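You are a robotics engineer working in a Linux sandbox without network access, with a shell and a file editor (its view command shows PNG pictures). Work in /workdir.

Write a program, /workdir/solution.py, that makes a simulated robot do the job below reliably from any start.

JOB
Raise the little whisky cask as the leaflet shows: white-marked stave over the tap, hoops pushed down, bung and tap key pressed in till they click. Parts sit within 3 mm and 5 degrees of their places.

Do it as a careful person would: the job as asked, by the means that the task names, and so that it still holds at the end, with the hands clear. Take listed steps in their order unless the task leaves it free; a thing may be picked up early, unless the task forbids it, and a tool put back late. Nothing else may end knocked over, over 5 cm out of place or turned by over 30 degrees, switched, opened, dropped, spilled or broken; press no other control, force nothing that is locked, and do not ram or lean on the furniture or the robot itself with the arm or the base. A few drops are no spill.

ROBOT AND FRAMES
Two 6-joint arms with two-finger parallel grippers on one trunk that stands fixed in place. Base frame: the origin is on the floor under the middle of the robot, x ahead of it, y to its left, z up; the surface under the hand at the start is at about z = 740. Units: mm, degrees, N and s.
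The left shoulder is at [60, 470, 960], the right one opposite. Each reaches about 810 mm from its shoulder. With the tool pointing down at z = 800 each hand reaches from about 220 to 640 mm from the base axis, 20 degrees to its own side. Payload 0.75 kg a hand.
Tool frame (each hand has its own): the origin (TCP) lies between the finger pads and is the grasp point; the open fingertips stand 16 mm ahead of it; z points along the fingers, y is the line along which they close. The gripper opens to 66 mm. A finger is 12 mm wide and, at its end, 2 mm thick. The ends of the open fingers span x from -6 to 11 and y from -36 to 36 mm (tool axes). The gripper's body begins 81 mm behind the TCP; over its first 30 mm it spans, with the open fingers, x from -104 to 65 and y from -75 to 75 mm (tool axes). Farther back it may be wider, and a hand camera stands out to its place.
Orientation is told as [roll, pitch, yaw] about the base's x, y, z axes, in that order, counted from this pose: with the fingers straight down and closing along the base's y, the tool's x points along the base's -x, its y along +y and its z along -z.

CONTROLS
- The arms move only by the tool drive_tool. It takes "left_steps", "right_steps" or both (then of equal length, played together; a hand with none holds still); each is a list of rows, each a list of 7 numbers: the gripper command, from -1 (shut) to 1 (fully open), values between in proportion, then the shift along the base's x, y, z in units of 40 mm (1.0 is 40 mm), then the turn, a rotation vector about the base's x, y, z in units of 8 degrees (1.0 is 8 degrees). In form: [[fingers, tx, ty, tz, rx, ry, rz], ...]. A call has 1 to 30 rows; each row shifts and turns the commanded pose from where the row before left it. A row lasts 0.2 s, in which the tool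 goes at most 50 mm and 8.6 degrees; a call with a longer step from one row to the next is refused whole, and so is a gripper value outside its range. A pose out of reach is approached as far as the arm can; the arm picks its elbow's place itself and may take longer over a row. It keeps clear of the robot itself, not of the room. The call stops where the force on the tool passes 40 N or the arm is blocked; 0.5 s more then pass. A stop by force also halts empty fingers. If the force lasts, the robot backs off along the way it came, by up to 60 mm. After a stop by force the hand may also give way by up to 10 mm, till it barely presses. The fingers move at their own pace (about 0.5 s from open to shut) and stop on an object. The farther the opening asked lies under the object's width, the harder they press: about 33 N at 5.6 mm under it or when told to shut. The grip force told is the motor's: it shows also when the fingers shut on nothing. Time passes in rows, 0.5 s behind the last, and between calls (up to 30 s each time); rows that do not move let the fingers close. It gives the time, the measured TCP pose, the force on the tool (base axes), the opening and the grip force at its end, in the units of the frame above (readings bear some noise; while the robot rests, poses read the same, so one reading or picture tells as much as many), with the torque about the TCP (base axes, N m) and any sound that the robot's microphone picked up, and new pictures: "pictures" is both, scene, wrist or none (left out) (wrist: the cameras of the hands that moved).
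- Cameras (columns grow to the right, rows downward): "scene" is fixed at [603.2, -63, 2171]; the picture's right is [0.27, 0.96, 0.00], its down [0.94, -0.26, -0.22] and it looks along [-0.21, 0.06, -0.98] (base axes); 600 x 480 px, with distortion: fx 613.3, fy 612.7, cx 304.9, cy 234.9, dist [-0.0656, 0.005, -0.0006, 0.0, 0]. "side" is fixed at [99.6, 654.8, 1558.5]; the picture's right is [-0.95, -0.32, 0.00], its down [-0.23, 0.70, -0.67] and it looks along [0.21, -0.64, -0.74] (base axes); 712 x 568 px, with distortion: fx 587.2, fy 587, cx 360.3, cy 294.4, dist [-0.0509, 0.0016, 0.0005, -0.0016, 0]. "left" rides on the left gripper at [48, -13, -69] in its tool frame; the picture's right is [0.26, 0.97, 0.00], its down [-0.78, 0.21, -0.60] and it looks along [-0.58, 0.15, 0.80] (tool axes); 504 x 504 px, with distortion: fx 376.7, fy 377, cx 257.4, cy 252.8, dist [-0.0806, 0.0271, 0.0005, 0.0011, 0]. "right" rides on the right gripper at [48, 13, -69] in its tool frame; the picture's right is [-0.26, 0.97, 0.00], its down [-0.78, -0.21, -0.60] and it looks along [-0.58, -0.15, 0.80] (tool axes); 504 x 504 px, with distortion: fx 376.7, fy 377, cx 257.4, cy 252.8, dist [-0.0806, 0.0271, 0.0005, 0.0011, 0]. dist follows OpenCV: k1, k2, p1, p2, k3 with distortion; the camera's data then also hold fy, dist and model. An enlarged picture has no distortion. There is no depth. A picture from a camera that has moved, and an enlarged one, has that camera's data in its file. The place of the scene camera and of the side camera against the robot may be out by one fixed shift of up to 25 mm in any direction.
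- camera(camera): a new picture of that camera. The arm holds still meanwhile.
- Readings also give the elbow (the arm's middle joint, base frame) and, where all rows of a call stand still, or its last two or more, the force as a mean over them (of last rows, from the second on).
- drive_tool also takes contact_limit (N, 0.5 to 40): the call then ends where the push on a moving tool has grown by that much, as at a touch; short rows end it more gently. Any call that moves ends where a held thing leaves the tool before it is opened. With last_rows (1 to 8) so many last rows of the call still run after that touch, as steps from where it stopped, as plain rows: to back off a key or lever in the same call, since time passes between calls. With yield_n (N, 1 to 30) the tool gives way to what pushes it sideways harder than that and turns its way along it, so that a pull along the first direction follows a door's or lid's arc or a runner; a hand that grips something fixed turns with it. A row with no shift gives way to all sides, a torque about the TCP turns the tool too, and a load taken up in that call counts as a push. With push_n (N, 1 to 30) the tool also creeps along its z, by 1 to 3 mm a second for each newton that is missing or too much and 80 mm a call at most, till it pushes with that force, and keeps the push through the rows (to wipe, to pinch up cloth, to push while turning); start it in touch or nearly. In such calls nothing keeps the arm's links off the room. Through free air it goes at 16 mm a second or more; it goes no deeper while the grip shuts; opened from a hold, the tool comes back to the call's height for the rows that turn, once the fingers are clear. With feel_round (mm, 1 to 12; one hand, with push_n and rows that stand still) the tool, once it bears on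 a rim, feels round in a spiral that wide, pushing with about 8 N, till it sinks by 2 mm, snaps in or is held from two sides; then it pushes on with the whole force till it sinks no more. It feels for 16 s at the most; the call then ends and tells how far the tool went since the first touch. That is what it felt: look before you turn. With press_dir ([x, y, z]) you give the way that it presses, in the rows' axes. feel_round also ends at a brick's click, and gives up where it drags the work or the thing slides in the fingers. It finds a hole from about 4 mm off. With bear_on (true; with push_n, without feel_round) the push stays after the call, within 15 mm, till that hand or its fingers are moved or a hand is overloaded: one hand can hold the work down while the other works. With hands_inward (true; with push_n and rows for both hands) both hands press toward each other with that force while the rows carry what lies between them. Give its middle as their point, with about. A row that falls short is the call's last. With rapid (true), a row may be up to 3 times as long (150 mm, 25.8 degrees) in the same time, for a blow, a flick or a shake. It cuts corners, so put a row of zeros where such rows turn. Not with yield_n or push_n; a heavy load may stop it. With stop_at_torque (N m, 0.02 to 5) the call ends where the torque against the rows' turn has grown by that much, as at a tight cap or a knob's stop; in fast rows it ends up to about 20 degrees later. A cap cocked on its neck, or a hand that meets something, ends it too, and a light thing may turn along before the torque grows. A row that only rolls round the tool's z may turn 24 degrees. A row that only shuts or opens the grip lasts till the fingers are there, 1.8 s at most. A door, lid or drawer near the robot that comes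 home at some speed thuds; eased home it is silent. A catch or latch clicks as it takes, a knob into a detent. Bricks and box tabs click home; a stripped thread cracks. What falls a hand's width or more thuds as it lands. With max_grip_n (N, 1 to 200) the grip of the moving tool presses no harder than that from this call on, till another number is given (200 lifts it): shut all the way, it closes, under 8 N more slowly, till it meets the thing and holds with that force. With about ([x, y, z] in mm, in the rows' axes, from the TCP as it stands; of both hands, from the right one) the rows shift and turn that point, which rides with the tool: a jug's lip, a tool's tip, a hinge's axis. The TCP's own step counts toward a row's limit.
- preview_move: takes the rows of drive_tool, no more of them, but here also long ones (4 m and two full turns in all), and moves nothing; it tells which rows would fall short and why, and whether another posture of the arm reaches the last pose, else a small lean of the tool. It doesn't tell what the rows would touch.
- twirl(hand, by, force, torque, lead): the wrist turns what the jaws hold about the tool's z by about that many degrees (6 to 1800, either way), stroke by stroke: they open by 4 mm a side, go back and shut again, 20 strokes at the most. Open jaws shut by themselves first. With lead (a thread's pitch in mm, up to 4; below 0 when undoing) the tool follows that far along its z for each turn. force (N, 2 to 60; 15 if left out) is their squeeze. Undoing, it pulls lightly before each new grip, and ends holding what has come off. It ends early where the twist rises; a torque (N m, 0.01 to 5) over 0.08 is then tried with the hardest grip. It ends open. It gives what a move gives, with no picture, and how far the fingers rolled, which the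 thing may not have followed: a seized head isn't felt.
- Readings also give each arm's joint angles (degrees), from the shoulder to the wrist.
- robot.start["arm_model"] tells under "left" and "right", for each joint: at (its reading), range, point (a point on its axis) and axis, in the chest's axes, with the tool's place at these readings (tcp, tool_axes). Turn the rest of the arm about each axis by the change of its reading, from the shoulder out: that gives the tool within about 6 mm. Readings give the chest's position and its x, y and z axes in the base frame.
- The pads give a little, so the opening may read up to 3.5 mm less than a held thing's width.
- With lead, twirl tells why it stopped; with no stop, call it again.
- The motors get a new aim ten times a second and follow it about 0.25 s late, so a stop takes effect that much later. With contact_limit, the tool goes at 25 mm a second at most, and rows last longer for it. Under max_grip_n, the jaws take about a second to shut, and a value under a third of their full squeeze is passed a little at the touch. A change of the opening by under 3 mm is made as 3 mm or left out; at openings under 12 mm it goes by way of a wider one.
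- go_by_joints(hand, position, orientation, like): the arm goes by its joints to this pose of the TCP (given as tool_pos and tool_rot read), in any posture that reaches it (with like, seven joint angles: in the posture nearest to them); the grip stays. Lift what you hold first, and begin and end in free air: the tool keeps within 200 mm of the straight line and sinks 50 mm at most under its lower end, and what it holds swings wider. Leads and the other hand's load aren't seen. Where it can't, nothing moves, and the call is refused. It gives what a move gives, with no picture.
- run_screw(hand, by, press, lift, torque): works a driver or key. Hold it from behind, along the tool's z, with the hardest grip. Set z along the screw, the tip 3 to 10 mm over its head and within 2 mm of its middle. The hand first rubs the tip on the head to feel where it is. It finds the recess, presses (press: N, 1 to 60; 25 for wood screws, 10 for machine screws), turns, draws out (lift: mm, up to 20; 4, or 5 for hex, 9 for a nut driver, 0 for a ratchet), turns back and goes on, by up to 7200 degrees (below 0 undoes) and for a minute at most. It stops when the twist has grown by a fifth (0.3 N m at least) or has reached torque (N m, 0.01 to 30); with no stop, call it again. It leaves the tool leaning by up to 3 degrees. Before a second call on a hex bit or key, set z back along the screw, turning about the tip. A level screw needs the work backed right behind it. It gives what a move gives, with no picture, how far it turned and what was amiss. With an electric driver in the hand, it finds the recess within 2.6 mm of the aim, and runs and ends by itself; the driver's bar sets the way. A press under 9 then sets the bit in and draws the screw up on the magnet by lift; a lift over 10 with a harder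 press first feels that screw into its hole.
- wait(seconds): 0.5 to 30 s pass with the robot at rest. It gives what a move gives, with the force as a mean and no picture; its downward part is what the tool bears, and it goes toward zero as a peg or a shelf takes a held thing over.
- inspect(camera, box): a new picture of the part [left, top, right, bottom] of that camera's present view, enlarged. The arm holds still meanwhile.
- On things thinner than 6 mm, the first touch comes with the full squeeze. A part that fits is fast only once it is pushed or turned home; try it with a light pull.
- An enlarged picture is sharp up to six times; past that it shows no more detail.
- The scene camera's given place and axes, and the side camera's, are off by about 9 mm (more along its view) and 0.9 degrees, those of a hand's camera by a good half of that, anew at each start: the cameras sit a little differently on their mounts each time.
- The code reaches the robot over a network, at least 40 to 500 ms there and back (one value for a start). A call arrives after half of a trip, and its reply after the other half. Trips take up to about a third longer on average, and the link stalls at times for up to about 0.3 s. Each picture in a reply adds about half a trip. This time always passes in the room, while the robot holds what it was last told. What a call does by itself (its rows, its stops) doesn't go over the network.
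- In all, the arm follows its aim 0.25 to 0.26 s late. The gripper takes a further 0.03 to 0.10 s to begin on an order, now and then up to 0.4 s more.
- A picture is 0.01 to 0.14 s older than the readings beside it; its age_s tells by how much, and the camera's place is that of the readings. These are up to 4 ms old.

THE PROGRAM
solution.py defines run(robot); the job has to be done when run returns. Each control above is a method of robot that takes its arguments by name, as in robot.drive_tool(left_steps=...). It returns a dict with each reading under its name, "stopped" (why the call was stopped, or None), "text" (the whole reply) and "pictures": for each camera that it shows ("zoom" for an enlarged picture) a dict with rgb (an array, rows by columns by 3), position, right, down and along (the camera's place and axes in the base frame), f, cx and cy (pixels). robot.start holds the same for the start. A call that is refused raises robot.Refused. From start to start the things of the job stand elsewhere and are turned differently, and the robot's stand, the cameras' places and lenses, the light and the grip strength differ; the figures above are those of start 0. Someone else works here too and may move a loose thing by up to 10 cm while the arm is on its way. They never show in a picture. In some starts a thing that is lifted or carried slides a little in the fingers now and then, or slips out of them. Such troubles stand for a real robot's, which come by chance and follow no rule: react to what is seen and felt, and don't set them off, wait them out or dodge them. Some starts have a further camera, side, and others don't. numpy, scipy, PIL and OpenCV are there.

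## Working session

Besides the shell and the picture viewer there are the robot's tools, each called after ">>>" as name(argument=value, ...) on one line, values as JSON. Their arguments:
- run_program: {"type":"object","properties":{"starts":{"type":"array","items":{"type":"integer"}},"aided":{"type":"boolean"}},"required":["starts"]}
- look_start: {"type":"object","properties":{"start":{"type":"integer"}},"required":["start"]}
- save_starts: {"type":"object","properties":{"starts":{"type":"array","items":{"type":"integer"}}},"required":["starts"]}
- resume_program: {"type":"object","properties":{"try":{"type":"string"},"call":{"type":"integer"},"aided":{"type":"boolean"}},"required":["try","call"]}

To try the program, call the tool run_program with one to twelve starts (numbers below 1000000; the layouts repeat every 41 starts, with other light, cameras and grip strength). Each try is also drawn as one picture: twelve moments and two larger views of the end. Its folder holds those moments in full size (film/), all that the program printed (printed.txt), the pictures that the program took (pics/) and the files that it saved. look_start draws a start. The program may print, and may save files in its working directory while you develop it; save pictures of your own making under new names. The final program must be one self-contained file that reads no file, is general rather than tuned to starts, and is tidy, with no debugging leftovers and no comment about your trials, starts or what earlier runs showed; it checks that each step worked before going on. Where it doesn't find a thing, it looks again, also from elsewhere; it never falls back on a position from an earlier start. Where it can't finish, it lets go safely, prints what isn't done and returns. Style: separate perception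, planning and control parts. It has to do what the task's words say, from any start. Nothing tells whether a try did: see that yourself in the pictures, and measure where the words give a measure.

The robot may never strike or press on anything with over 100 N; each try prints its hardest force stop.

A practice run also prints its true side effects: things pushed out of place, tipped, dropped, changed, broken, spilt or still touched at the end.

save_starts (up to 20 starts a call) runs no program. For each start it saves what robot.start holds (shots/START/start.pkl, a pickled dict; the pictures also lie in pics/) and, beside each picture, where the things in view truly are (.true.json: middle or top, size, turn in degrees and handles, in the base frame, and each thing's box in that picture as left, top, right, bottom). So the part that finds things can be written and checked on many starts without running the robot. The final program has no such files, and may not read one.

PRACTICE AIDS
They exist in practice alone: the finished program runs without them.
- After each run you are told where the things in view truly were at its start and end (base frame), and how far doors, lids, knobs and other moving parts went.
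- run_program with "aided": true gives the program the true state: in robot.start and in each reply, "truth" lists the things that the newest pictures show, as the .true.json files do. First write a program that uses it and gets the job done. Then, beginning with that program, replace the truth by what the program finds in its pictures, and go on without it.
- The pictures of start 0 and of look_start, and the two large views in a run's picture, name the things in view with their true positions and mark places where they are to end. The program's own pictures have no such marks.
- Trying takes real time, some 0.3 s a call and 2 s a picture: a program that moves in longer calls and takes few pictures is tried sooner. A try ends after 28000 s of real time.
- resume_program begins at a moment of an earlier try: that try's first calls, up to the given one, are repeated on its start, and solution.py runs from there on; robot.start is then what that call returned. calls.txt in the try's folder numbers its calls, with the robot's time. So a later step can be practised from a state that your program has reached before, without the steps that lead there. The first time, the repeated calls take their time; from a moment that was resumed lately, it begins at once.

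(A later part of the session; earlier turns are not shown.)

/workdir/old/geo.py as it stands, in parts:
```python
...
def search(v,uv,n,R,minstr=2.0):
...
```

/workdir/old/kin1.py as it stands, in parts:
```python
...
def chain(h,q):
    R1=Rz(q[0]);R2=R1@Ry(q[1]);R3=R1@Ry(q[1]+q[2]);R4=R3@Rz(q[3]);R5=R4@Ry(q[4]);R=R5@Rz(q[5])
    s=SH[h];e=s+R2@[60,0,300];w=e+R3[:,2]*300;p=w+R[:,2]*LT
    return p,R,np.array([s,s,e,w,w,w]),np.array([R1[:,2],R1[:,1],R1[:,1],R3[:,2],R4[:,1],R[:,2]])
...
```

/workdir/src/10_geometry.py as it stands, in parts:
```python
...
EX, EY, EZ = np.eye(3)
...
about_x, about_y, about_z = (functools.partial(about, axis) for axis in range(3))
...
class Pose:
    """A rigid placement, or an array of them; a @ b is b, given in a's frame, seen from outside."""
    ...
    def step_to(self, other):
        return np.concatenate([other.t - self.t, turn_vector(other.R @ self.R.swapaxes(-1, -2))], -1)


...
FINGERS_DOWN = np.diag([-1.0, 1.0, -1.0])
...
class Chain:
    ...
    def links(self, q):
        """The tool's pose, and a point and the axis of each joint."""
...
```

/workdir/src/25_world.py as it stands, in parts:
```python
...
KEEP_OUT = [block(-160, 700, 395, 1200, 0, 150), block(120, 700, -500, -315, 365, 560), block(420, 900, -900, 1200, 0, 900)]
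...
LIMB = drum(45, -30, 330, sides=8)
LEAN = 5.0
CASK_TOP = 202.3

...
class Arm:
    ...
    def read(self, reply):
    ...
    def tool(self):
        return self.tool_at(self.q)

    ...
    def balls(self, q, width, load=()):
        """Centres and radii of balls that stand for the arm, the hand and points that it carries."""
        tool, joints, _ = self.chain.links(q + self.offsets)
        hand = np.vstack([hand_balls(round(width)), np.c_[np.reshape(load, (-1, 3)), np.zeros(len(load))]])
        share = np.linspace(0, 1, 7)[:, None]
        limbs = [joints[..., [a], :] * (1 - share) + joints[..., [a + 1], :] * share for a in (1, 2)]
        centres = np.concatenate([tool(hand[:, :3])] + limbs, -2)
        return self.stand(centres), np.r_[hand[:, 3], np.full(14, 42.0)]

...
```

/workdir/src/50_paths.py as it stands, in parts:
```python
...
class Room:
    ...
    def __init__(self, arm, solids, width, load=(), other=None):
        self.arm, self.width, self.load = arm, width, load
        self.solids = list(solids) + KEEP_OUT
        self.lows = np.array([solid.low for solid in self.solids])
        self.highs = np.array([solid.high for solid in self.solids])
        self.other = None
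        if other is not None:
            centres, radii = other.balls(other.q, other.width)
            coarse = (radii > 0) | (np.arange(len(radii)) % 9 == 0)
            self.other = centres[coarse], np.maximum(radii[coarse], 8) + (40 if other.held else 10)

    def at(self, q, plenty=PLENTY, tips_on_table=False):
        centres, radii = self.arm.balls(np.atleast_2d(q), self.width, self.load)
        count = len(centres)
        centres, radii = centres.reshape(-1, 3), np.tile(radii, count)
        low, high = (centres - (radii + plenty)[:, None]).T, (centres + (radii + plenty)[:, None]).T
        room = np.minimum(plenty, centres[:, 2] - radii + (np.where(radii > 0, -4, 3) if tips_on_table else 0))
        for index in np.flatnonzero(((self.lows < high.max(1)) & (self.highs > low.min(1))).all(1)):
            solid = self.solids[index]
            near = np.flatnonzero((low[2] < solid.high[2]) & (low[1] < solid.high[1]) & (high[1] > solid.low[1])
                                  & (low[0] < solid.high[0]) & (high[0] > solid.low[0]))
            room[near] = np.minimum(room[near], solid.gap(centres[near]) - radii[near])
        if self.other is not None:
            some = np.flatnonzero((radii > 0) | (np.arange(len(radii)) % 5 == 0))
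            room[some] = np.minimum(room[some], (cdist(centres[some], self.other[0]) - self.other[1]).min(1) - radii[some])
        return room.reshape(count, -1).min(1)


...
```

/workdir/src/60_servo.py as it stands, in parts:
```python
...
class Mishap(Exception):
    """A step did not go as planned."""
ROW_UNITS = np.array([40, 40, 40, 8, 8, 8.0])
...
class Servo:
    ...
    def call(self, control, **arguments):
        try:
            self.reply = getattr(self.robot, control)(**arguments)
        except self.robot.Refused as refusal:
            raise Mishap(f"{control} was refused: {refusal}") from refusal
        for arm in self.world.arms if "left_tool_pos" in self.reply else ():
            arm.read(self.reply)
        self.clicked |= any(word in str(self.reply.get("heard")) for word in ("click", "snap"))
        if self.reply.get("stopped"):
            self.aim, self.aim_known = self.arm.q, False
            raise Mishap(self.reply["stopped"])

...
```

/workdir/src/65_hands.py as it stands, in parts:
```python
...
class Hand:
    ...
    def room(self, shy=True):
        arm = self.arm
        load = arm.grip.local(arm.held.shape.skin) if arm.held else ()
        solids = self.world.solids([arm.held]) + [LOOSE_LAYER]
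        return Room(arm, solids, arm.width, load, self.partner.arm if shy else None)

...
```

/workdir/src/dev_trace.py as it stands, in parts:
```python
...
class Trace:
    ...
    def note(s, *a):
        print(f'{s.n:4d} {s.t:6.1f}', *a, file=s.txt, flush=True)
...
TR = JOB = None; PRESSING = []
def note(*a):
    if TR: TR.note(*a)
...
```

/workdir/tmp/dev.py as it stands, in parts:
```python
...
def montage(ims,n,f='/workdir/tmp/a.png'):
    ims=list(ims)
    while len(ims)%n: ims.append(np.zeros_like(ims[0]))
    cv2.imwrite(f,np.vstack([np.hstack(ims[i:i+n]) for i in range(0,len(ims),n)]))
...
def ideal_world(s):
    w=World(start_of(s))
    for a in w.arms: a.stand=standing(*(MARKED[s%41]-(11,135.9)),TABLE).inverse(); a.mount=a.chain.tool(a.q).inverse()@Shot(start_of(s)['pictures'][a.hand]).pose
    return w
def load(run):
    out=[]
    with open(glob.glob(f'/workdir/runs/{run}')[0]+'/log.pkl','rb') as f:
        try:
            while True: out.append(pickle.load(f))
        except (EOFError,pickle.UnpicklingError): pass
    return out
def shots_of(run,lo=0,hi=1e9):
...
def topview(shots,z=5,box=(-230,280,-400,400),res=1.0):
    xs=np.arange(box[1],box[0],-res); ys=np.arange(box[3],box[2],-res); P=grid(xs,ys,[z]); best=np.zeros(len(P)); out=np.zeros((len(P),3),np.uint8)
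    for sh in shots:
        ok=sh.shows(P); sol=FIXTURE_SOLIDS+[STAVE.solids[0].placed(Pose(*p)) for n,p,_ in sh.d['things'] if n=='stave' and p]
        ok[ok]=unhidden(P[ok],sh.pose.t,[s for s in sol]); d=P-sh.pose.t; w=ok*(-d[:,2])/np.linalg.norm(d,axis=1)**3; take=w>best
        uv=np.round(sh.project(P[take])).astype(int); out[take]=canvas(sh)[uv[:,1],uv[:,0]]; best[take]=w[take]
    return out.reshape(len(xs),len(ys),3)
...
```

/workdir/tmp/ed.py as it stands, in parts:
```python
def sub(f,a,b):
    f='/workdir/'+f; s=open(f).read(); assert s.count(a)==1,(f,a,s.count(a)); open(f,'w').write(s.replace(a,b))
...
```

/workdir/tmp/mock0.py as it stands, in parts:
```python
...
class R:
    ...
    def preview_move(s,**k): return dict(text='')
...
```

```bash
cd /workdir; cat > tmp/b1.py <<'E'
exec(open('/workdir/tmp/dev.py').read())
w=ideal_world(32); arm=w.arms[1]
for kind,n,d in load('017_start32'):
    if kind=='call' and n in (195,196,197,198,208,209,210,222,223,224,225,226,227,228):
        r=d['reply']
        if 'right_tool_pos' not in r: continue
        arm.read(r); tool,joints,_=arm.chain.links(arm.q)
        print(n,d['name'],list(d['args'])[:1],r['right_tool_pos'],r['right_tool_rot'],arm.q.round(0),'elbow',joints[2].round(0),'wrist',joints[3].round(0))
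E
timeout 100 python tmp/b1.py; sed -n 130,209p src/10_geometry.py; grep -n "def hand_balls" -B25 -A15 src/20_shapes.py
```

```text
195 drive_tool ['left_steps'] [280.0, -471.1, 1149.8] [-0.1, -25.0, 0.1] [ -0. -40. 110.   0.  85.  -0.] elbow [ -86. -469. 1229.] wrist [ 196. -471. 1331.]
197 drive_tool ['right_steps'] [148.1, -403.5, 907.8] [-43.2, -12.9, 8.9] [ 80. -13. 149. -22.  84.  87.] elbow [  58. -479. 1266.] wrist [  95. -274. 1050.]
209 drive_tool ['right_steps'] [148.1, -403.6, 907.8] [-43.2, -12.9, 8.9] [ 80. -13. 149. -22.  84.  87.] elbow [  58. -479. 1266.] wrist [  95. -274. 1050.]
222 drive_tool ['left_steps'] [148.1, -403.6, 907.7] [-43.2, -12.9, 8.9] [ 80. -13. 149. -22.  84.  87.] elbow [  58. -479. 1266.] wrist [  95. -274. 1050.]
223 drive_tool ['left_steps'] [148.1, -403.6, 907.7] [-43.2, -12.9, 8.9] [ 80. -13. 149. -22.  84.  87.] elbow [  58. -479. 1266.] wrist [  95. -274. 1050.]
224 drive_tool ['right_steps'] [148.1, -403.6, 907.7] [-43.2, -12.9, 8.9] [ 80. -13. 149. -22.  84.  87.] elbow [  58. -479. 1266.] wrist [  95. -274. 1050.]
226 drive_tool ['right_steps'] [148.1, -403.6, 907.5] [-43.5, -12.9, 9.3] [ 80. -13. 149. -22.  84.  87.] elbow [  59. -478. 1266.] wrist [  94. -273. 1049.]
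227 drive_tool ['right_steps'] [252.8, -250.0, 931.4] [-15.3, -10.0, -42.9] [ 54.   4. 113.  -8.  80. 101.] elbow [ 107. -406. 1255.] wrist [ 264. -189. 1121.]
228 drive_tool ['right_steps'] [288.2, -176.9, 947.8] [-7.1, -0.6, -63.1] [ 51.  10.  99.   2.  78. 113.] elbow [ 131. -384. 1245.] wrist [ 310. -164. 1146.]
    def step_to(self, other):
        return np.concatenate([other.t - self.t, turn_vector(other.R @ self.R.swapaxes(-1, -2))], -1)


def standing(x, y, z, yaw=0.0):
    return Pose(about_z(yaw), (x, y, z))


def axes_from(z, y):
    """Axes with the given z, and y as near to the given one as can be."""
    z = unit(z)
    x = unit(np.cross(y, z))
    return np.column_stack([x, np.cross(z, x), z])


# ======================================================================================
# Kinematics
# ======================================================================================

HANDS = ("left", "right")
FINGERS_DOWN = np.diag([-1.0, 1.0, -1.0])
UPPER_ARM = np.array([59.55, 0.0, 300.0])
FOREARM = 300.0
WRIST_TO_TCP = 199.7
JOINT_LOW = np.array([-130, -80, 23, -150, 8, -172.0])
JOINT_HIGH = np.array([130, 68, 165, 150, 122, 172.0])


def pose_from_reading(position, angles):
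    return Pose(Rotation.from_euler("xyz", angles, degrees=True).as_matrix() @ FINGERS_DOWN, position)


def angles_of(pose):
    return Rotation.from_matrix(pose.R @ FINGERS_DOWN).as_euler("xyz", degrees=True)


class Chain:
    """One arm's links.  Joints count alike on both arms: the left one's readings are mirrored."""

    def __init__(self, hand, start):
        self.shoulder = np.array(start["arm_model"][hand]["point"][1]) + np.round(start["chest position"])
        self.signs = np.array([-1, 1, 1, -1, 1, -1.0]) if hand == "left" else np.ones(6)

    def joints_of(self, reading):
        return np.delete(np.array(reading, float), 2) * self.signs

    def links(self, q):
        """The tool's pose, and a point and the axis of each joint."""
        waist = about_z(q[..., 0])
        fore = waist @ about_y(q[..., 1] + q[..., 2])
        rolled = fore @ about_z(q[..., 3])
        tool = rolled @ about_y(q[..., 4]) @ about_z(q[..., 5])
        elbow = self.shoulder + waist @ about_y(q[..., 1]) @ UPPER_ARM
        wrist = elbow + fore[..., 2] * FOREARM
        shoulder = self.shoulder + 0 * elbow
        points = np.stack([shoulder, shoulder, elbow, wrist, wrist, wrist], -2)
        axes = np.stack([waist[..., 2], waist[..., 1], waist[..., 1], fore[..., 2], rolled[..., 1], tool[..., 2]], -2)
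        return Pose(tool, wrist + tool[..., 2] * WRIST_TO_TCP), points, axes

    def tool(self, q):
        return self.links(q)[0]

    def jacobian(self, q, point=None):
        """The step (mm, degrees) of the tool, or of a point riding on it, for one degree of each joint."""
        tool, points, axes = self.links(q)
        levers = (tool.t if point is None else point)[..., None, :] - points
        return np.concatenate([np.cross(axes, levers) * RAD, axes], -1).swapaxes(-1, -2)

    def solve(self, pose):
        """The joints for a pose (elbow up, wrist bent forward); not numbers where it is too far."""
        wrist = pose.t - pose.R[..., 2] * WRIST_TO_TCP - self.shoulder
        upper, bend = length(UPPER_ARM), np.arctan2(UPPER_ARM[0], UPPER_ARM[2])
        cosine = ((wrist ** 2).sum(-1) - upper ** 2 - FOREARM ** 2) / (2 * upper * FOREARM)
        elbow = np.arccos(np.where(np.abs(cosine) <= 1, cosine, np.nan))
        lean = np.arctan2(np.hypot(wrist[..., 0], wrist[..., 1]), wrist[..., 2])
        lean = lean - np.arctan2(FOREARM * np.sin(elbow), upper + FOREARM * cosine) - bend
        waist = np.arctan2(wrist[..., 1], wrist[..., 0])
        M = (about_z(waist / RAD) @ about_y((lean + elbow + bend) / RAD)).swapaxes(-1, -2) @ pose.R
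        return np.stack([waist, lean, elbow + bend, np.arctan2(M[..., 1, 2], M[..., 0, 2]),
                         np.arccos(np.clip(M[..., 2, 2], -1, 1)), np.arctan2(M[..., 2, 1], -M[..., 2, 0])], -1) / RAD
248-def finger_edges(width):
249-    """The outline of the fingers that their own camera sees, in the tool's frame."""
250-    edges = []
251-    for side in (-1, 1):
252-        near, far = finger_point(8.0, 0, 16.4, side, width), finger_point(-1.7, -0.1, 16.1, side, width)
253-        edges += [line(near, far, 10)[1:-1], line(far, finger_point(-18.9, 4.7, -31, side, width), 24)[1:],
254-                  line(near + (0, side * 2, 0), finger_point(17.6, 22.3, -31, side, width), 24)[1:24 if width > 45 else 12]]
255-    return np.vstack(edges)
256-
257-
258-def finger_solids(width):
259-    """Each finger's blade and its root."""
260-    blade = [(8, 0, 16.4), (-1.7, 0, 16.4), (8, 2, 16.4), (-1.7, 2, 16.4),
261-             (17.6, 4.7, -31), (-18.9, 4.7, -31), (17.6, 22.3, -31), (-18.9, 22.3, -31)]
262-    root = blade[4:] + [(x, d, -81) for x in (-36, 28) for d in (6, 42)]
263-    return [Solid([finger_point(*p, side, width) for p in part]) for side in (-1, 1) for part in (blade, root)]
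264-
265-
266-@functools.cache
267-def hand_solids(width):
268-    return finger_solids(width) + [block(-32, 32, -78, 78, -120, -78), block(-106, 0, -25, 25, -140, -88),
269-                                   block(30, 72, -28, 28, -95, -55), drum(38, -215, -115, sides=10)]
270-
271-
272-@functools.cache
273:def hand_balls(width):
274-    """Balls (x, y, z, radius) in the tool's frame that stand for fingers, rail, cameras and motor."""
275-    balls = [(x, y, -98, 22) for x in (-12, 12) for y in range(-56, 57, 28)]
276-    balls += [(-82, 0, -112, 34), (-45, 0, -125, 24), (53, -9, -75, 20), (53, 9, -75, 20), (0, 0, -135, 36), (0, 0, -170, 36)]
277-    for side in (-1, 1):
278-        for back in (0, 0.07, 0.15, 0.23, 0.32, 0.42, 0.53, 0.66, 0.82, 1):
279-            xs, outwards = (8 + 9.6 * back, 3.2 - 3.8 * back, -1.7 - 17.2 * back), (4.7 * back, 2 + 20.3 * back)
280-            balls += [(*finger_point(x, d, 16.4 - 47.4 * back, side, width), 0) for x in xs for d in outwards]
281-        balls += [(*finger_point(x, d, z, side, width), 16) for x, d, z in ((-8, 18, -46), (10, 18, -46), (-14, 24, -68), (12, 24, -68))]
282-    return np.array(balls, float)
283-
284-
285-BASE, RACK, HOLDER = BaseShape(), RackShape(), HolderShape()
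286-STAVE, LID, BUNG, KEY = StaveShape(), LidShape(), BungShape(), KeyShape()
287-HOOPS = [HoopShape(radius) for radius in (64.0, 60.45, 57.05)]
288-
```

View /workdir/shots/32/pics/000_scene.png

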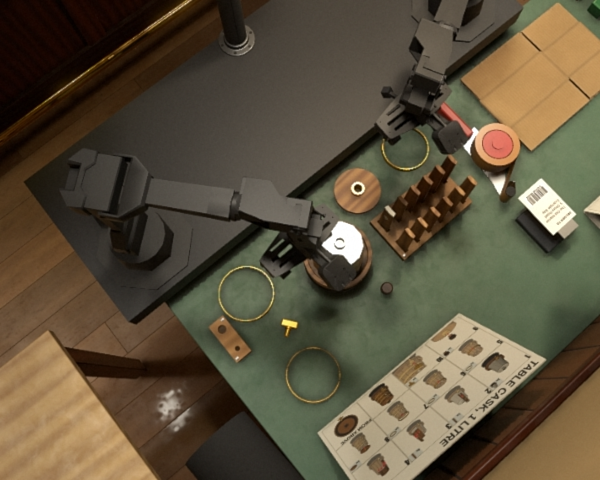

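```bash
cd /workdir
cat build.sh; cat > src/dev_extra.py <<'E'
def dev_work(job):
    arm = job.world.arms[1]; r = TR
    here = arm.chain.tool(arm.q)
    def test(label, a, b, R):
        A = Pose(R, a); up = Pose(R, (330, -300, 1000))
        rows = [np.r_[1, here.step_to(up) / ROW_UNITS], np.r_[1, up.step_to(A) / ROW_UNITS]] + [np.r_[1, (np.array(b) - a) / 28 / 40, 0, 0, 0]] * 28
        try: t = r.robot.preview_move(right_steps=np.array(rows).tolist())['text']
        except r.Refused as e: t = 'REF ' + str(e)
        import re
        m = re.search(r'row (\d+)', t); k = int(m.group(1)) if m else None
        p = None if k is None else np.round(np.array(a) + (np.array(b) - a) * (k - 2) / 28)
        note(label, k, p, t[:150].replace('\n', ' '))
    D = FINGERS_DOWN
    test('plate top', (150, -200, 906), (150, -200, 850), D)
    test('plate top near base', (150, -330, 906), (150, -330, 850), D)
    for yaw in (0, 90, -90, 135):
        test(f'plate edge yaw {yaw}', (312, -200, 750), (200, -200, 750), about_z(yaw) @ D)
    for tilt in (20, 40):
        test(f'plate edge tilt {tilt}', (282, -200, 750), (170, -200, 750), about_y(tilt) @ D)
    for z in (880, 920, 960, 1000, 1050):
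        test(f'base z {z}', (250, -470, z), (110, -470, z), about_y(20) @ D)
        test(f'base side z {z}', (100, -270, z), (70, -420, z), about_z(78) @ about_y(20) @ D)
    left = job.world.arms[0]; L = left.chain.tool(left.q).t
    note('left', L)
    test('other hand', L + (0, -260, 0), L + (0, -120, 0), D)
E
./build.sh dev; python - <<'E'
exec(open('/workdir/tmp/dev.py').read())
for kind,n,d in load('017_start32'):
    if kind=='call' and n==197: print(d['reply'])
E
```

```text
#!/bin/bash
# ./build.sh [dev]
cd /workdir; cat src/[0-9]*.py > solution.py
if [ "$1" = dev ]; then cat src/dev_trace.py >> solution.py; fi
python3 -m py_compile solution.py && wc -l solution.py
2465 solution.py
{'stopped': None, 'time_s': 375.5, 'left_tool_pos': [298.3, -193.8, 966.1], 'left_tool_rot': [-0.5, -45.3, -60.0], 'left_ft_force': [1.0, -1.4, 1.2], 'left_moment': [0.13, -0.01, 0.03], 'left_gripper_width': 7.6, 'left_gripper_force': 33.2, 'left_joint angles': [72.7, 49.2, 0.0, 41.7, -12.1, 45.2, 17.5], 'left_elbow': [139.0, 216.1, 1111.0], 'right_tool_pos': [148.1, -403.5, 907.8], 'right_tool_rot': [-43.2, -12.9, 8.9], 'right_ft_force': [0.9, 1.0, 2.2], 'right_moment': [-0.06, 0.04, -0.05], 'right_gripper_width': 65.5, 'right_gripper_force': 0.1, 'right_joint angles': [80.0, -12.9, 0.0, 148.9, -22.1, 84.4, 86.6], 'right_elbow': [57.9, -479.1, 1265.9], 'right hand out of reach, approached as far as the arm can': "row 15 (row 15: the arm would meet the robot's body; short by 12.0 mm and 7.0 degrees)", "right joints allow a turn about the tool's z of": [0.0, 0.0], 'chest position': [0.1, 0.1, 960.1], 'chest axes': [[1.0, 0.0, 0.0], [0.0, 1.0, 0.0], [0.0, 0.0, 1.0]]}
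```

>>> run_program(starts=[32], aided=true)

```text
start 32: the program ran to its end; ended at 3 s after 19 calls; force stops 0; side effects: none; picture: runs/018_start32/film.png
truly, at the start (base frame, mm): marked tap stave middle [361.0, -20.0, 815.0], turned 0.0 degrees; oak stave middle [425.0, 165.0, 815.0], turned 0.0 degrees; oak stave middle [425.0, 128.0, 815.0], turned 0.0 degrees; oak stave middle [425.0, 91.0, 815.0], turned 0.0 degrees; oak stave middle [425.0, 54.0, 815.0], turned 0.0 degrees; oak stave middle [425.0, 17.0, 815.0], turned 0.0 degrees; oak stave middle [425.0, -20.0, 815.0], turned 0.0 degrees; oak stave middle [361.0, 165.0, 815.0], turned 0.0 degrees; oak stave middle [361.0, 128.0, 815.0], turned 0.0 degrees; oak stave middle [361.0, 91.0, 815.0], turned 0.0 degrees; oak stave middle [361.0, 54.0, 815.0], turned 0.0 degrees; oak stave middle [361.0, 17.0, 815.0], turned 0.0 degrees; large hoop middle [277.0, -367.0, 747.0], turned 90.0 degrees; medium hoop middle [517.0, -366.0, 747.0], turned 5.0 degrees; small hoop middle [247.0, 155.0, 747.0], turned 78.0 degrees; cask lid middle [255.0, -8.0, 757.0], turned 98.0 degrees
truly, at the end (base frame, mm): marked tap stave middle [361.0, -20.0, 815.0], turned 0.0 degrees; oak stave middle [425.0, 165.0, 815.0], turned 0.0 degrees; oak stave middle [425.0, 128.0, 815.0], turned 0.0 degrees; oak stave middle [425.0, 91.0, 815.0], turned 0.0 degrees; oak stave middle [425.0, 54.0, 815.0], turned 0.0 degrees; oak stave middle [425.0, 17.0, 815.0], turned 0.0 degrees; oak stave middle [425.0, -20.0, 815.0], turned 0.0 degrees; oak stave middle [361.0, 165.0, 815.0], turned 0.0 degrees; oak stave middle [361.0, 128.0, 815.0], turned 0.0 degrees; oak stave middle [361.0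, 91.0, 815.0], turned 0.0 degrees; oak stave middle [361.0, 54.0, 815.0], turned 0.0 degrees; oak stave middle [361.0, 17.0, 815.0], turned 0.0 degrees; large hoop middle [277.0, -367.0, 747.0], turned 90.0 degrees; medium hoop middle [517.0, -366.0, 747.0], turned 5.0 degrees; small hoop middle [247.0, 155.0, 747.0], turned 78.0 degrees; cask lid middle [255.0, -8.0, 757.0], turned 98.0 degrees
calls 0 sim 0.0 real 3
```

```bash
cd /workdir; cut -c13-190 runs/018_start32/log.txt
```

```text
plate top None None every row is in reach
plate top near base None None every row is in reach
plate edge yaw 0 21 [ 236. -200.  750.] right hand would fall short: row 21, 22, 23, 24, 25, 26, 27, 28, 29, 30 (row 21: the arm would meet the robot's body; short by 5.0 mm and 
plate edge yaw 90 18 [ 248. -200.  750.] right hand would fall short: row 18, 19, 20, 21, 22, 23, 24, 25, 26, 27, 28, 29, 30 (row 18: the arm would meet the robot's body; short b
plate edge yaw -90 18 [ 248. -200.  750.] right hand would fall short: row 18, 19, 20, 21, 22, 23, 24, 25, 26, 27, 28, 29, 30 (row 18: the arm would meet the robot's body; short 
plate edge yaw 135 21 [ 236. -200.  750.] right hand would fall short: row 21, 22, 23, 24, 25, 26, 27, 28, 29, 30 (row 21: the arm would meet the robot's body; short by 6.0 mm an
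plate edge tilt 20 27 [ 182. -200.  750.] right hand would fall short: row 27, 28, 29, 30 (row 27: the arm would meet the robot's body; short by 6.0 mm and 0.0 degrees; no clear 
plate edge tilt 40 28 [ 178. -200.  750.] right hand would fall short: row 28, 29, 30 (row 28: the arm would meet the robot's body; short by 5.0 mm and 0.0 degrees; no clear post
base z 880 16 [ 180. -470.  880.] right hand would fall short: row 16, 17, 18, 19, 20, 21, 22, 23, 24, 25, 26, 27, 28, 29, 30 (row 16: the arm would meet the robot's body; short 
base side z 880 18 [  83. -356.  880.] right hand would fall short: row 18, 19, 20, 21, 22, 23, 24, 25, 26, 27, 28, 29, 30 (row 18: the arm would meet the robot's body; short by 
base z 920 21 [ 155. -470.  920.] right hand would fall short: row 21, 22, 23, 24, 25, 26, 27, 28, 29, 30 (row 21: the arm would meet the robot's body; short by 5.0 mm and 0.0 de
base side z 920 22 [  79. -377.  920.] right hand would fall short: row 22, 23, 24, 25, 26, 27, 28, 29, 30 (row 22: the arm would meet the robot's body; short by 3.0 mm and 0.0 d
base z 960 29 [ 115. -470.  960.] right hand would fall short: row 29, 30 (row 29: the arm would meet the robot's body; short by 4.0 mm and 0.0 degrees; no clear posture reaches 
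base side z 960 29 [  71. -415.  960.] right hand would fall short: row 29, 30 (row 29: the arm would meet the robot's body; short by 4.0 mm and 0.0 degrees; no clear posture rea
base z 1000 None None every row is in reach
base side z 1000 None None every row is in reach
base z 1050 None None every row is in reach
base side z 1050 None None every row is in reach
left [ 282.12123393   61.57101221 1061.04933983]
other hand None None every row is in reach
```

```bash
cd /workdir; rm src/dev_extra.py; cat tmp/ed.py; python - <<'E'
exec(open('tmp/ed.py').read())
sub('50_paths','''        count = len(centres)
        centres, radii = centres.reshape''','''        count = len(centres)
        off_base = (np.linalg.norm(centres - self.base, axis=-1) - radii)[:, :-2 * BALLS_PER_LIMB].min(1) - ARM_BASE_RADIUS
        centres, radii = centres.reshape''')
sub('50_paths','''        return room.reshape(count, -1).min(1)''','''        return np.minimum(room.reshape(count, -1).min(1), off_base)''')
sub('50_paths','''        self.solids = list(solids) + KEEP_OUT
''','''        self.solids, self.base = list(solids) + KEEP_OUT, arm.stand(arm.chain.shoulder) - 100 * EZ
''')
sub('25_world','''np.linspace(0, 1, 7)[:, None]''','''np.linspace(0, 1, BALLS_PER_LIMB)[:, None]''')
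sub('25_world','''np.full(14, 42.0)''','''np.full(2 * BALLS_PER_LIMB, 42.0)''')
sub('25_world','''LEAN = 5.0
''','''BALLS_PER_LIMB = 7
ARM_BASE_RADIUS = 130.0
LEAN = 5.0
''')
sub('60_servo','''        if self.reply.get("stopped"):
            self.aim, self.aim_known = self.arm.q, False
            raise Mishap(self.reply["stopped"])''','''        trouble = self.reply.get("stopped") or next((name for name in self.reply if "out of reach" in name), None)
        if trouble:
            self.aim, self.aim_known = self.arm.q, False
            raise Mishap(trouble)''')
E
cat src/55_routes.py
```

```text
def sub(f,a,b):
    f='/workdir/'+f; s=open(f).read(); assert s.count(a)==1,(f,a,s.count(a)); open(f,'w').write(s.replace(a,b))
def between(f,a,b,new):
    f='/workdir/'+f; s=open(f).read(); assert s.count(a)==1,(f,a,s.count(a)); i=s.index(a); j=s.index(b,i+1) if b else len(s); open(f,'w').write(s[:i]+new+s[j:])
# ======================================================================================
# Planning: grips, and routes from station to station
# ======================================================================================

FINGER_FACE = np.vstack([np.linspace((8, 0, 16.4), (17.6, 0, -31), 100), np.linspace((-1.7, 0, 16.4), (-18.9, 0, -31), 100)])

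Grip = collections.namedtuple("Grip", "pose width opening cost")


def pinches(edge, up, across, tilts, bite, width, opening, cost=0.0):
    """Grips that close along across over an edge.  The fingers lean by each tilt and reach bite below the edge."""
    along, grips = np.cross(across, up), []
    for tilt, side in itertools.product(tilts, (1, -1)):
        R = axes_from(turn(across * tilt) @ -up, side * across)
        heights, offsets = FINGER_FACE @ R.T @ up, FINGER_FACE @ R.T @ along
        touching = offsets[heights < heights.min() + bite]
        origin = edge - up * (heights.min() + bite) - along * (touching.min() + touching.max()) / 2
        grips.append(Grip(Pose(R, origin), width, opening, cost + 0.6 * (tilt / 60) ** 2))
    return grips


@functools.cache
def grips_for(shape):
    """The ways to hold a shape; a grip's pose is the tool's in the shape's frame."""
    if shape is STAVE:
        bites = (14, 20, 0), (10.5, 18, 0.4), (7.5, 16, 1.0)
        spots = [(0, span(65, 5))] + [(x, np.r_[-65:-34:5, 35:66:5]) for x in (-3.5, 3.5)]
        by_top = [pinches((x, 0, STAVE.LENGTH), EZ, EY, tilts, bite, STAVE.THICKNESS, opening, cost + abs(x) / 10)
                  for bite, opening, cost in bites for x, tilts in spots]
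        by_edges = [pinches((0, 4.5 * side, 124), side * EY, EX, (-40, 0, 40), 7.5, 28, 42, 3) for side in (-1, 1)]
        return sum(by_top + by_edges, [])
    if shape is LID:
        return pinches(LID.TOP * EZ, EZ, EY, span(50, 10), 13.5, 2 * LID.COLLAR, 48)
    if shape is BUNG:
        return [grip for opening, cost in ((44, 0), (35, 1))
                for grip in pinches(BUNG.TOP * EZ, EZ, EY, span(50, 10), 13.5, 2 * BUNG.RADIUS, opening, cost)]
    if shape is KEY:
        up = KEY.rests[0][0].R[2]
        lying = [pinches(KEY.middle + KEY.THICKNESS / 2 * EY, up, EX, (-40, -20, 0, 20, 30, 35, 38, 41, 44, 47, 49), 7.5,
                         KEY.WIDTH, opening, cost) for opening, cost in ((52, 0), (43, 1))]
        by_shank = pinches((0, 5, 10), up, EX, span(45, 15), 11, 10, 22, 2)
        by_ends = pinches((0, 0, KEY.TOP / 2), up, np.cross(EX, up), span(45, 15), 7, KEY.TOP, 48, 4)
        return sum(lying, []) + by_shank + by_ends + pinches(KEY.TOP * EZ, EZ, EX, span(45, 5), 12, KEY.WIDTH, 52)
    up, outward = turn(-LEAN * EY) @ EZ, turn(-LEAN * EY) @ EX
    return pinches((shape.top_radius, 0, shape.HEIGHT), up, outward, span(50, 10), 8.5, shape.WALL, 14)


def seated(grip, meant):
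    """A grip once the pads have squared and centred the thing; along them it stays as it was."""
    step = Pose().step_to(meant.inverse() @ grip)
    return meant @ Pose().moved(step * (1, 0, 1, 0, 1, 0))


class Station:
    """Where a thing can be let go: its poses on the way there, first in free air and then in touch."""

    def __init__(self, above, down):
        self.above, self.down, self.way, self.pose = above, down, above + down, down[-1]


def groove_station(place, pose=None):
    lift = 40 if place == 0 else 21
    down = [stave_seat(place, lift, -2, 3), stave_seat(place, 0, -2, 3), stave_seat(place)] if pose is None else [pose]
    return Station([stave_seat(place, lift, 13, 3), stave_seat(place, lift, 3, 3)], down)


def stations_at(shape, pose):
    """The stations for a thing that rests in this pose, one for each of its symmetries."""
    if shape is STAVE and groove_place(pose) is not None:
        return [groove_station(groove_place(pose), pose)]
    over_cask = shape in HOOPS and length(pose.t[:2]) < 60
    lift = max(52, CASK_TOP + 25 - pose.t[2]) if over_cask else 52
    return [Station([same.shifted(lift * EZ)], [same]) for same in alike(shape, pose)]


def home_stations(thing):
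    """The stations from which a thing gets to its home."""
    def station(pose):
        if thing.shape in HOOPS:
            pose = Pose(pose.R, (0, 0, CASK_TOP - 3.3))
            return Station([pose.shifted(26 * EZ), pose.shifted(8 * EZ)], [pose])
        depth = {LID: LID.UNDERSIDE, BUNG: BUNG.SHANK, KEY: KEY.SHANK}[thing.shape]
        poses = [pose.shifted((depth + height) * EZ) for height in (20, 4, -7.5)]
        return Station(poses[:2], poses[2:])

    if thing.shape is STAVE:
        return [groove_station(groove_place(thing.home))]
    return [station(pose) for pose in alike(thing.shape, thing.home)]


def standoff(tool):
    """Where the empty hand waits, wide open, before it goes in to this pose."""
    back = tool.shifted(-22 * tool.R[..., 2])
    return back.shifted(np.maximum(tool.t[..., 2] + 30 - back.t[..., 2], 62 - back(FINGERTIP)[..., 2])[..., None] * EZ)


def strain(q):
    """A cost for postures near the joints' limits."""
    return (np.maximum(0, 1 - np.minimum(q - JOINT_LOW, JOINT_HIGH - q) / 25) ** 2).sum(-1)


@functools.cache
def grip_table(shape):
    poses, *numbers = zip(*grips_for(shape))
    return Pose.stack(poses), *np.array(numbers, float)


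def grip_costs(arm, shape, station, solids):
    """What each grip costs this arm at a station: infinite if out of reach or without room."""
    poses, widths, openings, costs = grip_table(shape)
    tools = [pose @ poses for pose in station.way]
    waiting = standoff(tools[-1])
    halfway = Pose(waiting.R, (waiting.t + 2 * tools[-1].t) / 3)
    postures = arm.joints_for(Pose.stack([*tools, halfway, waiting]), 4)
    costs = np.nan_to_num(costs / 2 + 0.4 * strain(postures).max(0), nan=np.inf)
    for width, opening in set(zip(widths, openings)):
        least = np.where(np.isfinite(costs) & (widths == width) & (openings == opening), 8.0, np.nan)
        for stage, gap, less in ((-3, opening, 0), (-3, width, -0.5), (-2, opening, 0), (-1, 66, 3), (0, width, 2)):
            some = np.flatnonzero(least > 0.7)
            if len(some):
                least[some] = np.minimum(least[some], Room(arm, solids, gap).at(postures[stage, some], 8, tips_on_table=True) - less)
        costs += np.where(least <= 0.7, np.inf, 0.1 * np.fmax(4 - least, 0) ** 2)
    return costs


Move = collections.namedtuple("Move", "arm grip start end")


def cheapest_route(arms, shape, starts, relays, goals, costs_at):
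    """(cost, moves) from a start to a goal, by way of relays if need be.  Each of them is a list of stations."""
    stops = [starts, *relays, goals]
    tables = [np.array([[costs_at(arm, station) for arm in arms] for station in stop]) for stop in stops]
    least = np.array([table.min(0).ravel() for table in tables])
    pairs = least[:, None] + least[None]
    total, previous = dijkstra(pairs.min(2) + 2, indices=0, return_predecessors=True)
    here, moves = len(stops) - 1, []
    while previous[here] >= 0:
        arm, grip = divmod(pairs[previous[here], here].argmin(), len(grips_for(shape)))
        start, end = (stops[k][tables[k][:, arm, grip].argmin()] for k in (previous[here], here))
        moves.insert(0, Move(arms[arm], grips_for(shape)[grip], start, end))
        here = previous[here]
    return total[-1], moves


def table_relays(world, thing):
    """Free spots on the table, handy for both arms, where a thing can be laid down to be taken anew."""
    rest = max((rest for rest, _ in thing.shape.rests), key=lambda rest: rest.R[2] @ thing.pose.R[2])
    rest = rest.shifted(-rest(thing.shape.skin).mean(0) * (1, 1, 0))
    radius = max(np.linalg.norm(rest(thing.shape.skin)[:, :2], axis=1).max(), 42)
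    spots = grid(np.arange(radius - 185, 232 - radius, 8), np.arange(radius - 350, 390 - radius, 8), [0])
    for solid in world.solids([thing]):
        spots = spots[solid.gap(spots + solid.centre * EZ) > radius + 8]
    spots = spots[sorted(set(peaks(-cdist(spots, world.shoulders()).max(1), spots, 70, 7)))] if len(spots) else spots
    yaws = [0] if thing.shape.period < 180 and rest.R[2, 2] > 0.99 else range(0, 360, 30)
    return [stations_at(thing.shape, standing(*spot, yaw) @ rest) for spot in spots for yaw in yaws]


def upright_relays(world, stave):
    """The free places in the groove and slots in the rack."""
    taken = np.array([other.pose.t for other in world.staves if other.pose is not None] + [stave_seat(0).t])
    stations = [groove_station(place) for place in range(12)]
    stations += [stations_at(STAVE, RACK_POSE @ RACK.slot(index))[0] for index in range(12) if stave.pose.R[2, 2] < 0.9]
    return [[station] for station in stations if cdist([station.pose.t], taken).min() > 18]


def route_home(world, thing, arms):
    """The moves that bring a thing from where it rests to its home."""
    solids = world.solids([thing]) + ([] if thing.on_table else [LOOSE_LAYER])
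    costs_at = functools.cache(lambda arm, station: grip_costs(arm, thing.shape, station, solids))
    starts, goals = stations_at(thing.shape, thing.pose), home_stations(thing)
    relays = upright_relays(world, thing) if thing.shape is STAVE else []
    cost, moves = cheapest_route(arms, thing.shape, starts, relays, goals, costs_at)
    if cost > 5 and thing.on_table:
        cost, moves = cheapest_route(arms, thing.shape, starts, relays + table_relays(world, thing), goals, costs_at)
    return moves


def pressing_move(world, thing):
    """The arm, the grip and the way round in which a thing that stands in its hole is best pressed home."""
    solids, options = world.solids([thing]) + [LOOSE_LAYER], []
    slants = 8 * (1 + grip_table(thing.shape)[0].R[:, 2, 2])
    for start, arm in itertools.product(stations_at(thing.shape, thing.pose), world.arms):
        home = max(alike(thing.shape, thing.home), key=lambda pose: pose.R[:, 0] @ start.pose.R[:, 0])
        end = Station([start.pose], [home])
        costs = grip_costs(arm, thing.shape, end, solids) + slants
        options.append((costs.min(), Move(arm, grips_for(thing.shape)[costs.argmin()], start, end)))
    cost, move = min(options, key=lambda option: option[0])
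    return move if np.isfinite(cost) else None


def stave_order(world, marked):
    """The (stave, place) pairs in an order in which the arms can reach them all.

    The ring is taken apart in thought, the handiest place first, and raised the other way round.
    """
    arms = world.arms
    slots = {stations_at(STAVE, stave.pose)[0]: stave for stave in world.staves if stave is not marked}
    at_slots = {(arm, station): grip_costs(arm, STAVE, station, world.solids([stave]))
                for station, stave in slots.items() for arm in arms}
    for costs in at_slots.values():
        costs += 0.007 * np.isfinite(costs).sum()
    grooves, filled, order = [groove_station(place) for place in range(12)], set(range(12)), []

    @functools.cache
    def at_groove(arm, place, neighbours):
        solids = world.solids() + [STAVE.solids[0].placed(stave_seat(other)) for other in neighbours]
        return grip_costs(arm, STAVE, grooves[place], solids)

    def costs_at(arm, station):
        if station in slots:
            return at_slots[arm, station]
        place = grooves.index(station)
        return at_groove(arm, place, frozenset(others & {(place + side) % 12 for side in (-1, 1)}))

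    for _ in range(11):
        options = []
        for place in filled - {0}:
            others = filled - {place}
            relays = [[grooves[free]] for free in range(12) if free not in filled]
            cost, moves = cheapest_route(arms, STAVE, list(slots), relays, [grooves[place]], costs_at)
            beside = sum((place + side) % 12 in others for side in (-1, 1))
            options.append((cost + 0.6 * (place < 6) + 0.3 * beside, place, moves))
        _, place, moves = min(options, key=lambda option: option[0])
        order.append((slots.pop(moves[0].start if moves else next(iter(slots))), place))
        filled.remove(place)
    return [(marked, 0)] + order[::-1]

Traceback (most recent call last):
  File "<stdin>", line 2, in <module>
  File "<string>", line 2, in sub
FileNotFoundError: [Errno 2] No such file or directory: '/workdir/50_paths'
```

```bash
cd /workdir; cat > tmp/ed.py <<'E'
import glob as _g
def _f(f): return (_g.glob(f'/workdir/src/{f}*.py') or ['/workdir/'+f])[0]
def sub(f,a,b):
    f=_f(f); s=open(f).read(); assert s.count(a)==1,(f,a,s.count(a)); open(f,'w').write(s.replace(a,b))
def between(f,a,b,new):
    f=_f(f); s=open(f).read(); assert s.count(a)==1,(f,a,s.count(a)); i=s.index(a); j=s.index(b,i+1) if b else len(s); open(f,'w').write(s[:i]+new+s[j:])
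E
cp -r src old/src_ctx6; python - <<'E'
exec(open('tmp/ed.py').read())
sub('50_paths','''        count = len(centres)
        centres, radii = centres.reshape''','''        count = len(centres)
        off_base = (np.linalg.norm(centres - self.base, axis=-1) - radii)[:, :-2 * BALLS_PER_LIMB].min(1) - ARM_BASE_RADIUS
        centres, radii = centres.reshape''')
sub('50_paths','''        return room.reshape(count, -1).min(1)''','''        return np.minimum(room.reshape(count, -1).min(1), off_base)''')
sub('50_paths','''        self.solids = list(solids) + KEEP_OUT
''','''        self.solids, self.base = list(solids) + KEEP_OUT, arm.stand(arm.chain.shoulder) - 100 * EZ
''')
sub('25_world','''np.linspace(0, 1, 7)[:, None]''','''np.linspace(0, 1, BALLS_PER_LIMB)[:, None]''')
sub('25_world','''np.full(14, 42.0)''','''np.full(2 * BALLS_PER_LIMB, 42.0)''')
sub('25_world','''LEAN = 5.0
''','''BALLS_PER_LIMB = 7
ARM_BASE_RADIUS = 130.0
LEAN = 5.0
''')
sub('60_servo','''        if self.reply.get("stopped"):
            self.aim, self.aim_known = self.arm.q, False
            raise Mishap(self.reply["stopped"])''','''        trouble = self.reply.get("stopped") or next((name for name in self.reply if "out of reach" in name), None)
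        if trouble:
            self.aim, self.aim_known = self.arm.q, False
            raise Mishap(trouble)''')
E
cat > tmp/b2.py <<'E'
exec(open('/workdir/tmp/dev.py').read())
import re
ims=[]
for s in (4,7):
    txt=open(f'/workdir/runs/017_start{s}/log.txt').read()
    n=int([l for l in txt.split('\n') if 'CHECKPOINT before raising' in l][0].split()[0])
    print([l for l in txt.split('\n') if 'LEAFLET' in l or ('FOUND' in l and int(l.split()[0])<=n)], n)
    ims.append(topview(shots_of(f'017_start{s}',0,n),5,(-260,330,-460,440),1.3))
montage(ims,1)
E
timeout 280 python tmp/b2.py
```

```text
['  25   54.8 LEAFLET [245.0, -64.0, 0.0]', '  38   76.8 FOUND large hoop [-79.7, -185.1, 0.3] yaw -0 tilt 0 TRUE-seen [0.7, 1.0, -0.3] tilt 0', '  38   76.8 FOUND medium hoop [116.0, -225.1, 0.4] yaw 0 tilt 0 TRUE-seen [0.0, 1.0, -0.4] tilt 0', '  53  113.4 FOUND tap key [53.1, -372.1, 12.5] yaw -146 tilt 103 ', '  79  148.9 FOUND lid [-86.3, 144.8, 0.0] yaw -0 tilt 0 TRUE-seen [0.3, 0.1, -0.0] tilt 0', '  85  157.0 FOUND small hoop [-102.3, 305.3, 0.2] yaw -0 tilt 0 TRUE-seen [0.3, 0.6, -0.2] tilt 0'] 130
['  21   55.9 LEAFLET [275.0, -64.0, 0.0]', '  26   65.4 FOUND lid [-122.5, 153.4, -0.0] yaw -0 tilt 0 TRUE-seen [-0.5, 0.5, 0.0] tilt 0', '  44  102.6 FOUND large hoop [-109.8, -185.3, 0.3] yaw 0 tilt 0 TRUE-seen [0.8, 1.2, -0.3] tilt 0', '  48  112.1 FOUND medium hoop [72.7, -168.8, 0.2] yaw -0 tilt 0 TRUE-seen [-1.7, 1.7, -0.2] tilt 0', '  52  121.8 FOUND bung [182.3, -289.2, -0.0] yaw -0 tilt 0 ', '  77  184.3 FOUND small hoop [-119.4, 312.8, 0.0] yaw 0 tilt 0 TRUE-seen [0.4, 0.1, -0.0] tilt 0'] 98
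```

View /workdir/tmp/a.png

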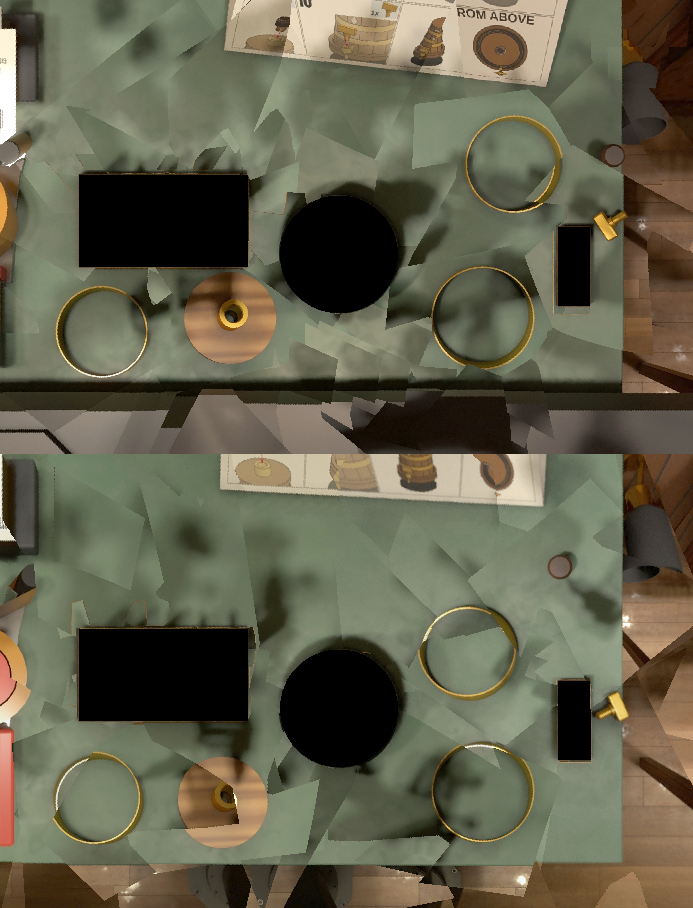

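```bash
cd /workdir; sed -n 1,112p src/30_pictures.py
```

```text
# ======================================================================================
# Perception: pictures, and the fitting of shapes to their edges
# ======================================================================================

class Shot:
    """A picture with its lens, the camera's pose as far as it is known, and the solids that block its view."""

    def __init__(self, picture):
        self.rgb = picture["rgb"]
        self.focal = np.array([picture["f"], picture.get("fy", picture["f"])])
        self.centre = np.array([picture["cx"], picture["cy"]])
        self.distortion = np.array(picture.get("dist", np.zeros(5)), float)
        u, _, vt = np.linalg.svd(np.column_stack([picture["right"], picture["down"], picture["along"]]))
        self.pose = Pose(u @ vt, picture["position"])
        self.size = np.array(self.rgb.shape[1::-1])
        self.tone = cv2.GaussianBlur(np.sqrt(self.rgb.astype(np.float32) + 6) * 16, (0, 0), 0.8)
        self.free = np.ones(self.rgb.shape[:2], np.uint8)
        self.blockers, self._grain = [], {}

    def image_of(self, local):
        xy = local[..., :2] / np.maximum(local[..., 2:], 1.0)
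        x, y = xy[..., 0], xy[..., 1]
        r2 = np.minimum(x * x + y * y, 2.0)
        k1, k2, p1, p2 = self.distortion[:4]
        k = 1 + k1 * r2 + k2 * r2 * r2
        bent = np.stack([x * k + 2 * p1 * x * y + p2 * (r2 + 2 * x * x), y * k + p1 * (r2 + 2 * y * y) + 2 * p2 * x * y], -1)
        return bent * self.focal + self.centre

    def project(self, points):
        return self.image_of(self.pose.local(points))

    def rays(self, pixels):
        lens = np.array([[self.focal[0], 0, self.centre[0]], [0, self.focal[1], self.centre[1]], [0, 0, 1]])
        flat = cv2.undistortPoints(np.array(pixels, float).reshape(-1, 1, 2), lens, self.distortion)[:, 0]
        return unit(np.c_[flat, np.ones(len(flat))]) @ self.pose.R.T

    def on_level(self, pixels, z):
        rays = self.rays(pixels)
        return self.pose.t + rays * ((z - self.pose.t[2]) / np.minimum(rays[:, 2], -1e-3))[:, None]

    def shows(self, points):
        """Which points lie in the picture and not behind the camera's own fingers."""
        local = self.pose.local(points)
        pixels = self.image_of(local)
        inside = (pixels > 3).all(-1) & (pixels < self.size - 4).all(-1) & (local[..., 2] > 20)
        whole = np.clip(pixels, 0, self.size - 1).astype(int)
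        return inside & (self.free[whole[..., 1], whole[..., 0]] > 0)

    def silhouette(self, clouds, margin=0):
        """Which pixels the hulls of these clouds of points cover."""
        mask = np.zeros_like(self.free)
        for points in clouds:
            points = points[self.pose.local(points)[:, 2] > 5]
            if len(points) > 2:
                corners = np.round(np.clip(self.project(points), -3000, 3000) * 8).astype(np.int32)
                cv2.fillConvexPoly(mask, cv2.convexHull(corners), 1, shift=3)
        return cv2.dilate(mask, cv2.getStructuringElement(cv2.MORPH_ELLIPSE, (2 * margin + 1,) * 2)) > 0

    def cover(self, points, margin):
        """Leave out of all searches what the hull of these points covers."""
        self.free[self.silhouette([points], margin)] = 0

    def hue(self):
        colour = cv2.GaussianBlur(self.rgb.astype(np.float32), (0, 0), 1.0) + 4
        return colour / colour.sum(2, keepdims=True)

    def oddness(self):
        """How far each pixel's hue is from that of the table's cloth."""
        spots = table_grid(12)
        spots = spots[self.shows(spots)]
        spots = spots[unhidden(spots, self.pose.t, FIXTURE_SOLIDS + self.blockers)]
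        cloth = np.median(self.sample(self.hue, self.project(spots)), axis=0) if len(spots) else 0
        return np.linalg.norm(self.hue - cloth, axis=2)

    def off_cloth(self):
        return (self.oddness > 0.06).astype(np.uint8) * self.free

    def edge_normals(self, edges):
        pixels = self.project(edges[:, :3])
        along = unit(self.project(edges[:, :3] + 0.2 * edges[:, 3:]) - pixels)
        return pixels, np.c_[-along[:, 1], along[:, 0]]

    def grain(self, blur):
        """Per pixel, the direction of the edge there as a doubled angle; near 0 where there is none."""
        if blur not in self._grain:
            gx, gy = cv2.Sobel(self.tone, cv2.CV_32F, 1, 0) / 8, cv2.Sobel(self.tone, cv2.CV_32F, 0, 1) / 8
            xx, yy, xy = (gx * gx).sum(2), (gy * gy).sum(2), (gx * gy).sum(2)
            sharp = np.dstack([xx - yy, 2 * xy]) * (self.free / (xx + yy + 9))[..., None]
            self._grain[blur] = cv2.GaussianBlur(sharp, (0, 0), blur)
        return self._grain[blur]

    def sample(self, image, pixels):
        pixels = np.asarray(pixels, np.float32)
        flat = pixels.reshape(-1, pixels.shape[-2], 2)
        values = cv2.remap(image, flat, None, cv2.INTER_LINEAR, borderMode=cv2.BORDER_REPLICATE)
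        return values.reshape(pixels.shape[:-1] + image.shape[2:])

    def find_edges(self, pixels, normals, reach, faintest=1.5):
        """For each pixel, how far along its normal the likeliest edge lies, and whether there is one."""
        steps = np.arange(-reach - 2, reach + 3)
        across = pixels[:, None] + normals[:, None] * steps[None, :, None]
        along = np.c_[-normals[:, 1], normals[:, 0]][:, None]
        profile = sum(self.sample(self.tone, across + k * along) for k in (-2, -1, 0, 1, 2)) / 5
        slope = np.linalg.norm(profile[:, 2:] - profile[:, :-2], axis=2) / 2
        middle, steps = slope[:, 1:-1], steps[2:-2]
        peak = (middle >= slope[:, 2:]) & (middle > slope[:, :-2]) & (middle > faintest)
        merit = peak * np.sqrt(np.minimum(middle, 25)) * np.exp(-0.5 * (steps / (0.6 * reach)) ** 2)
        best, rows = merit.argmax(1), np.arange(len(pixels))
        a, b, c = (slope[rows, best + k] for k in range(3))
```

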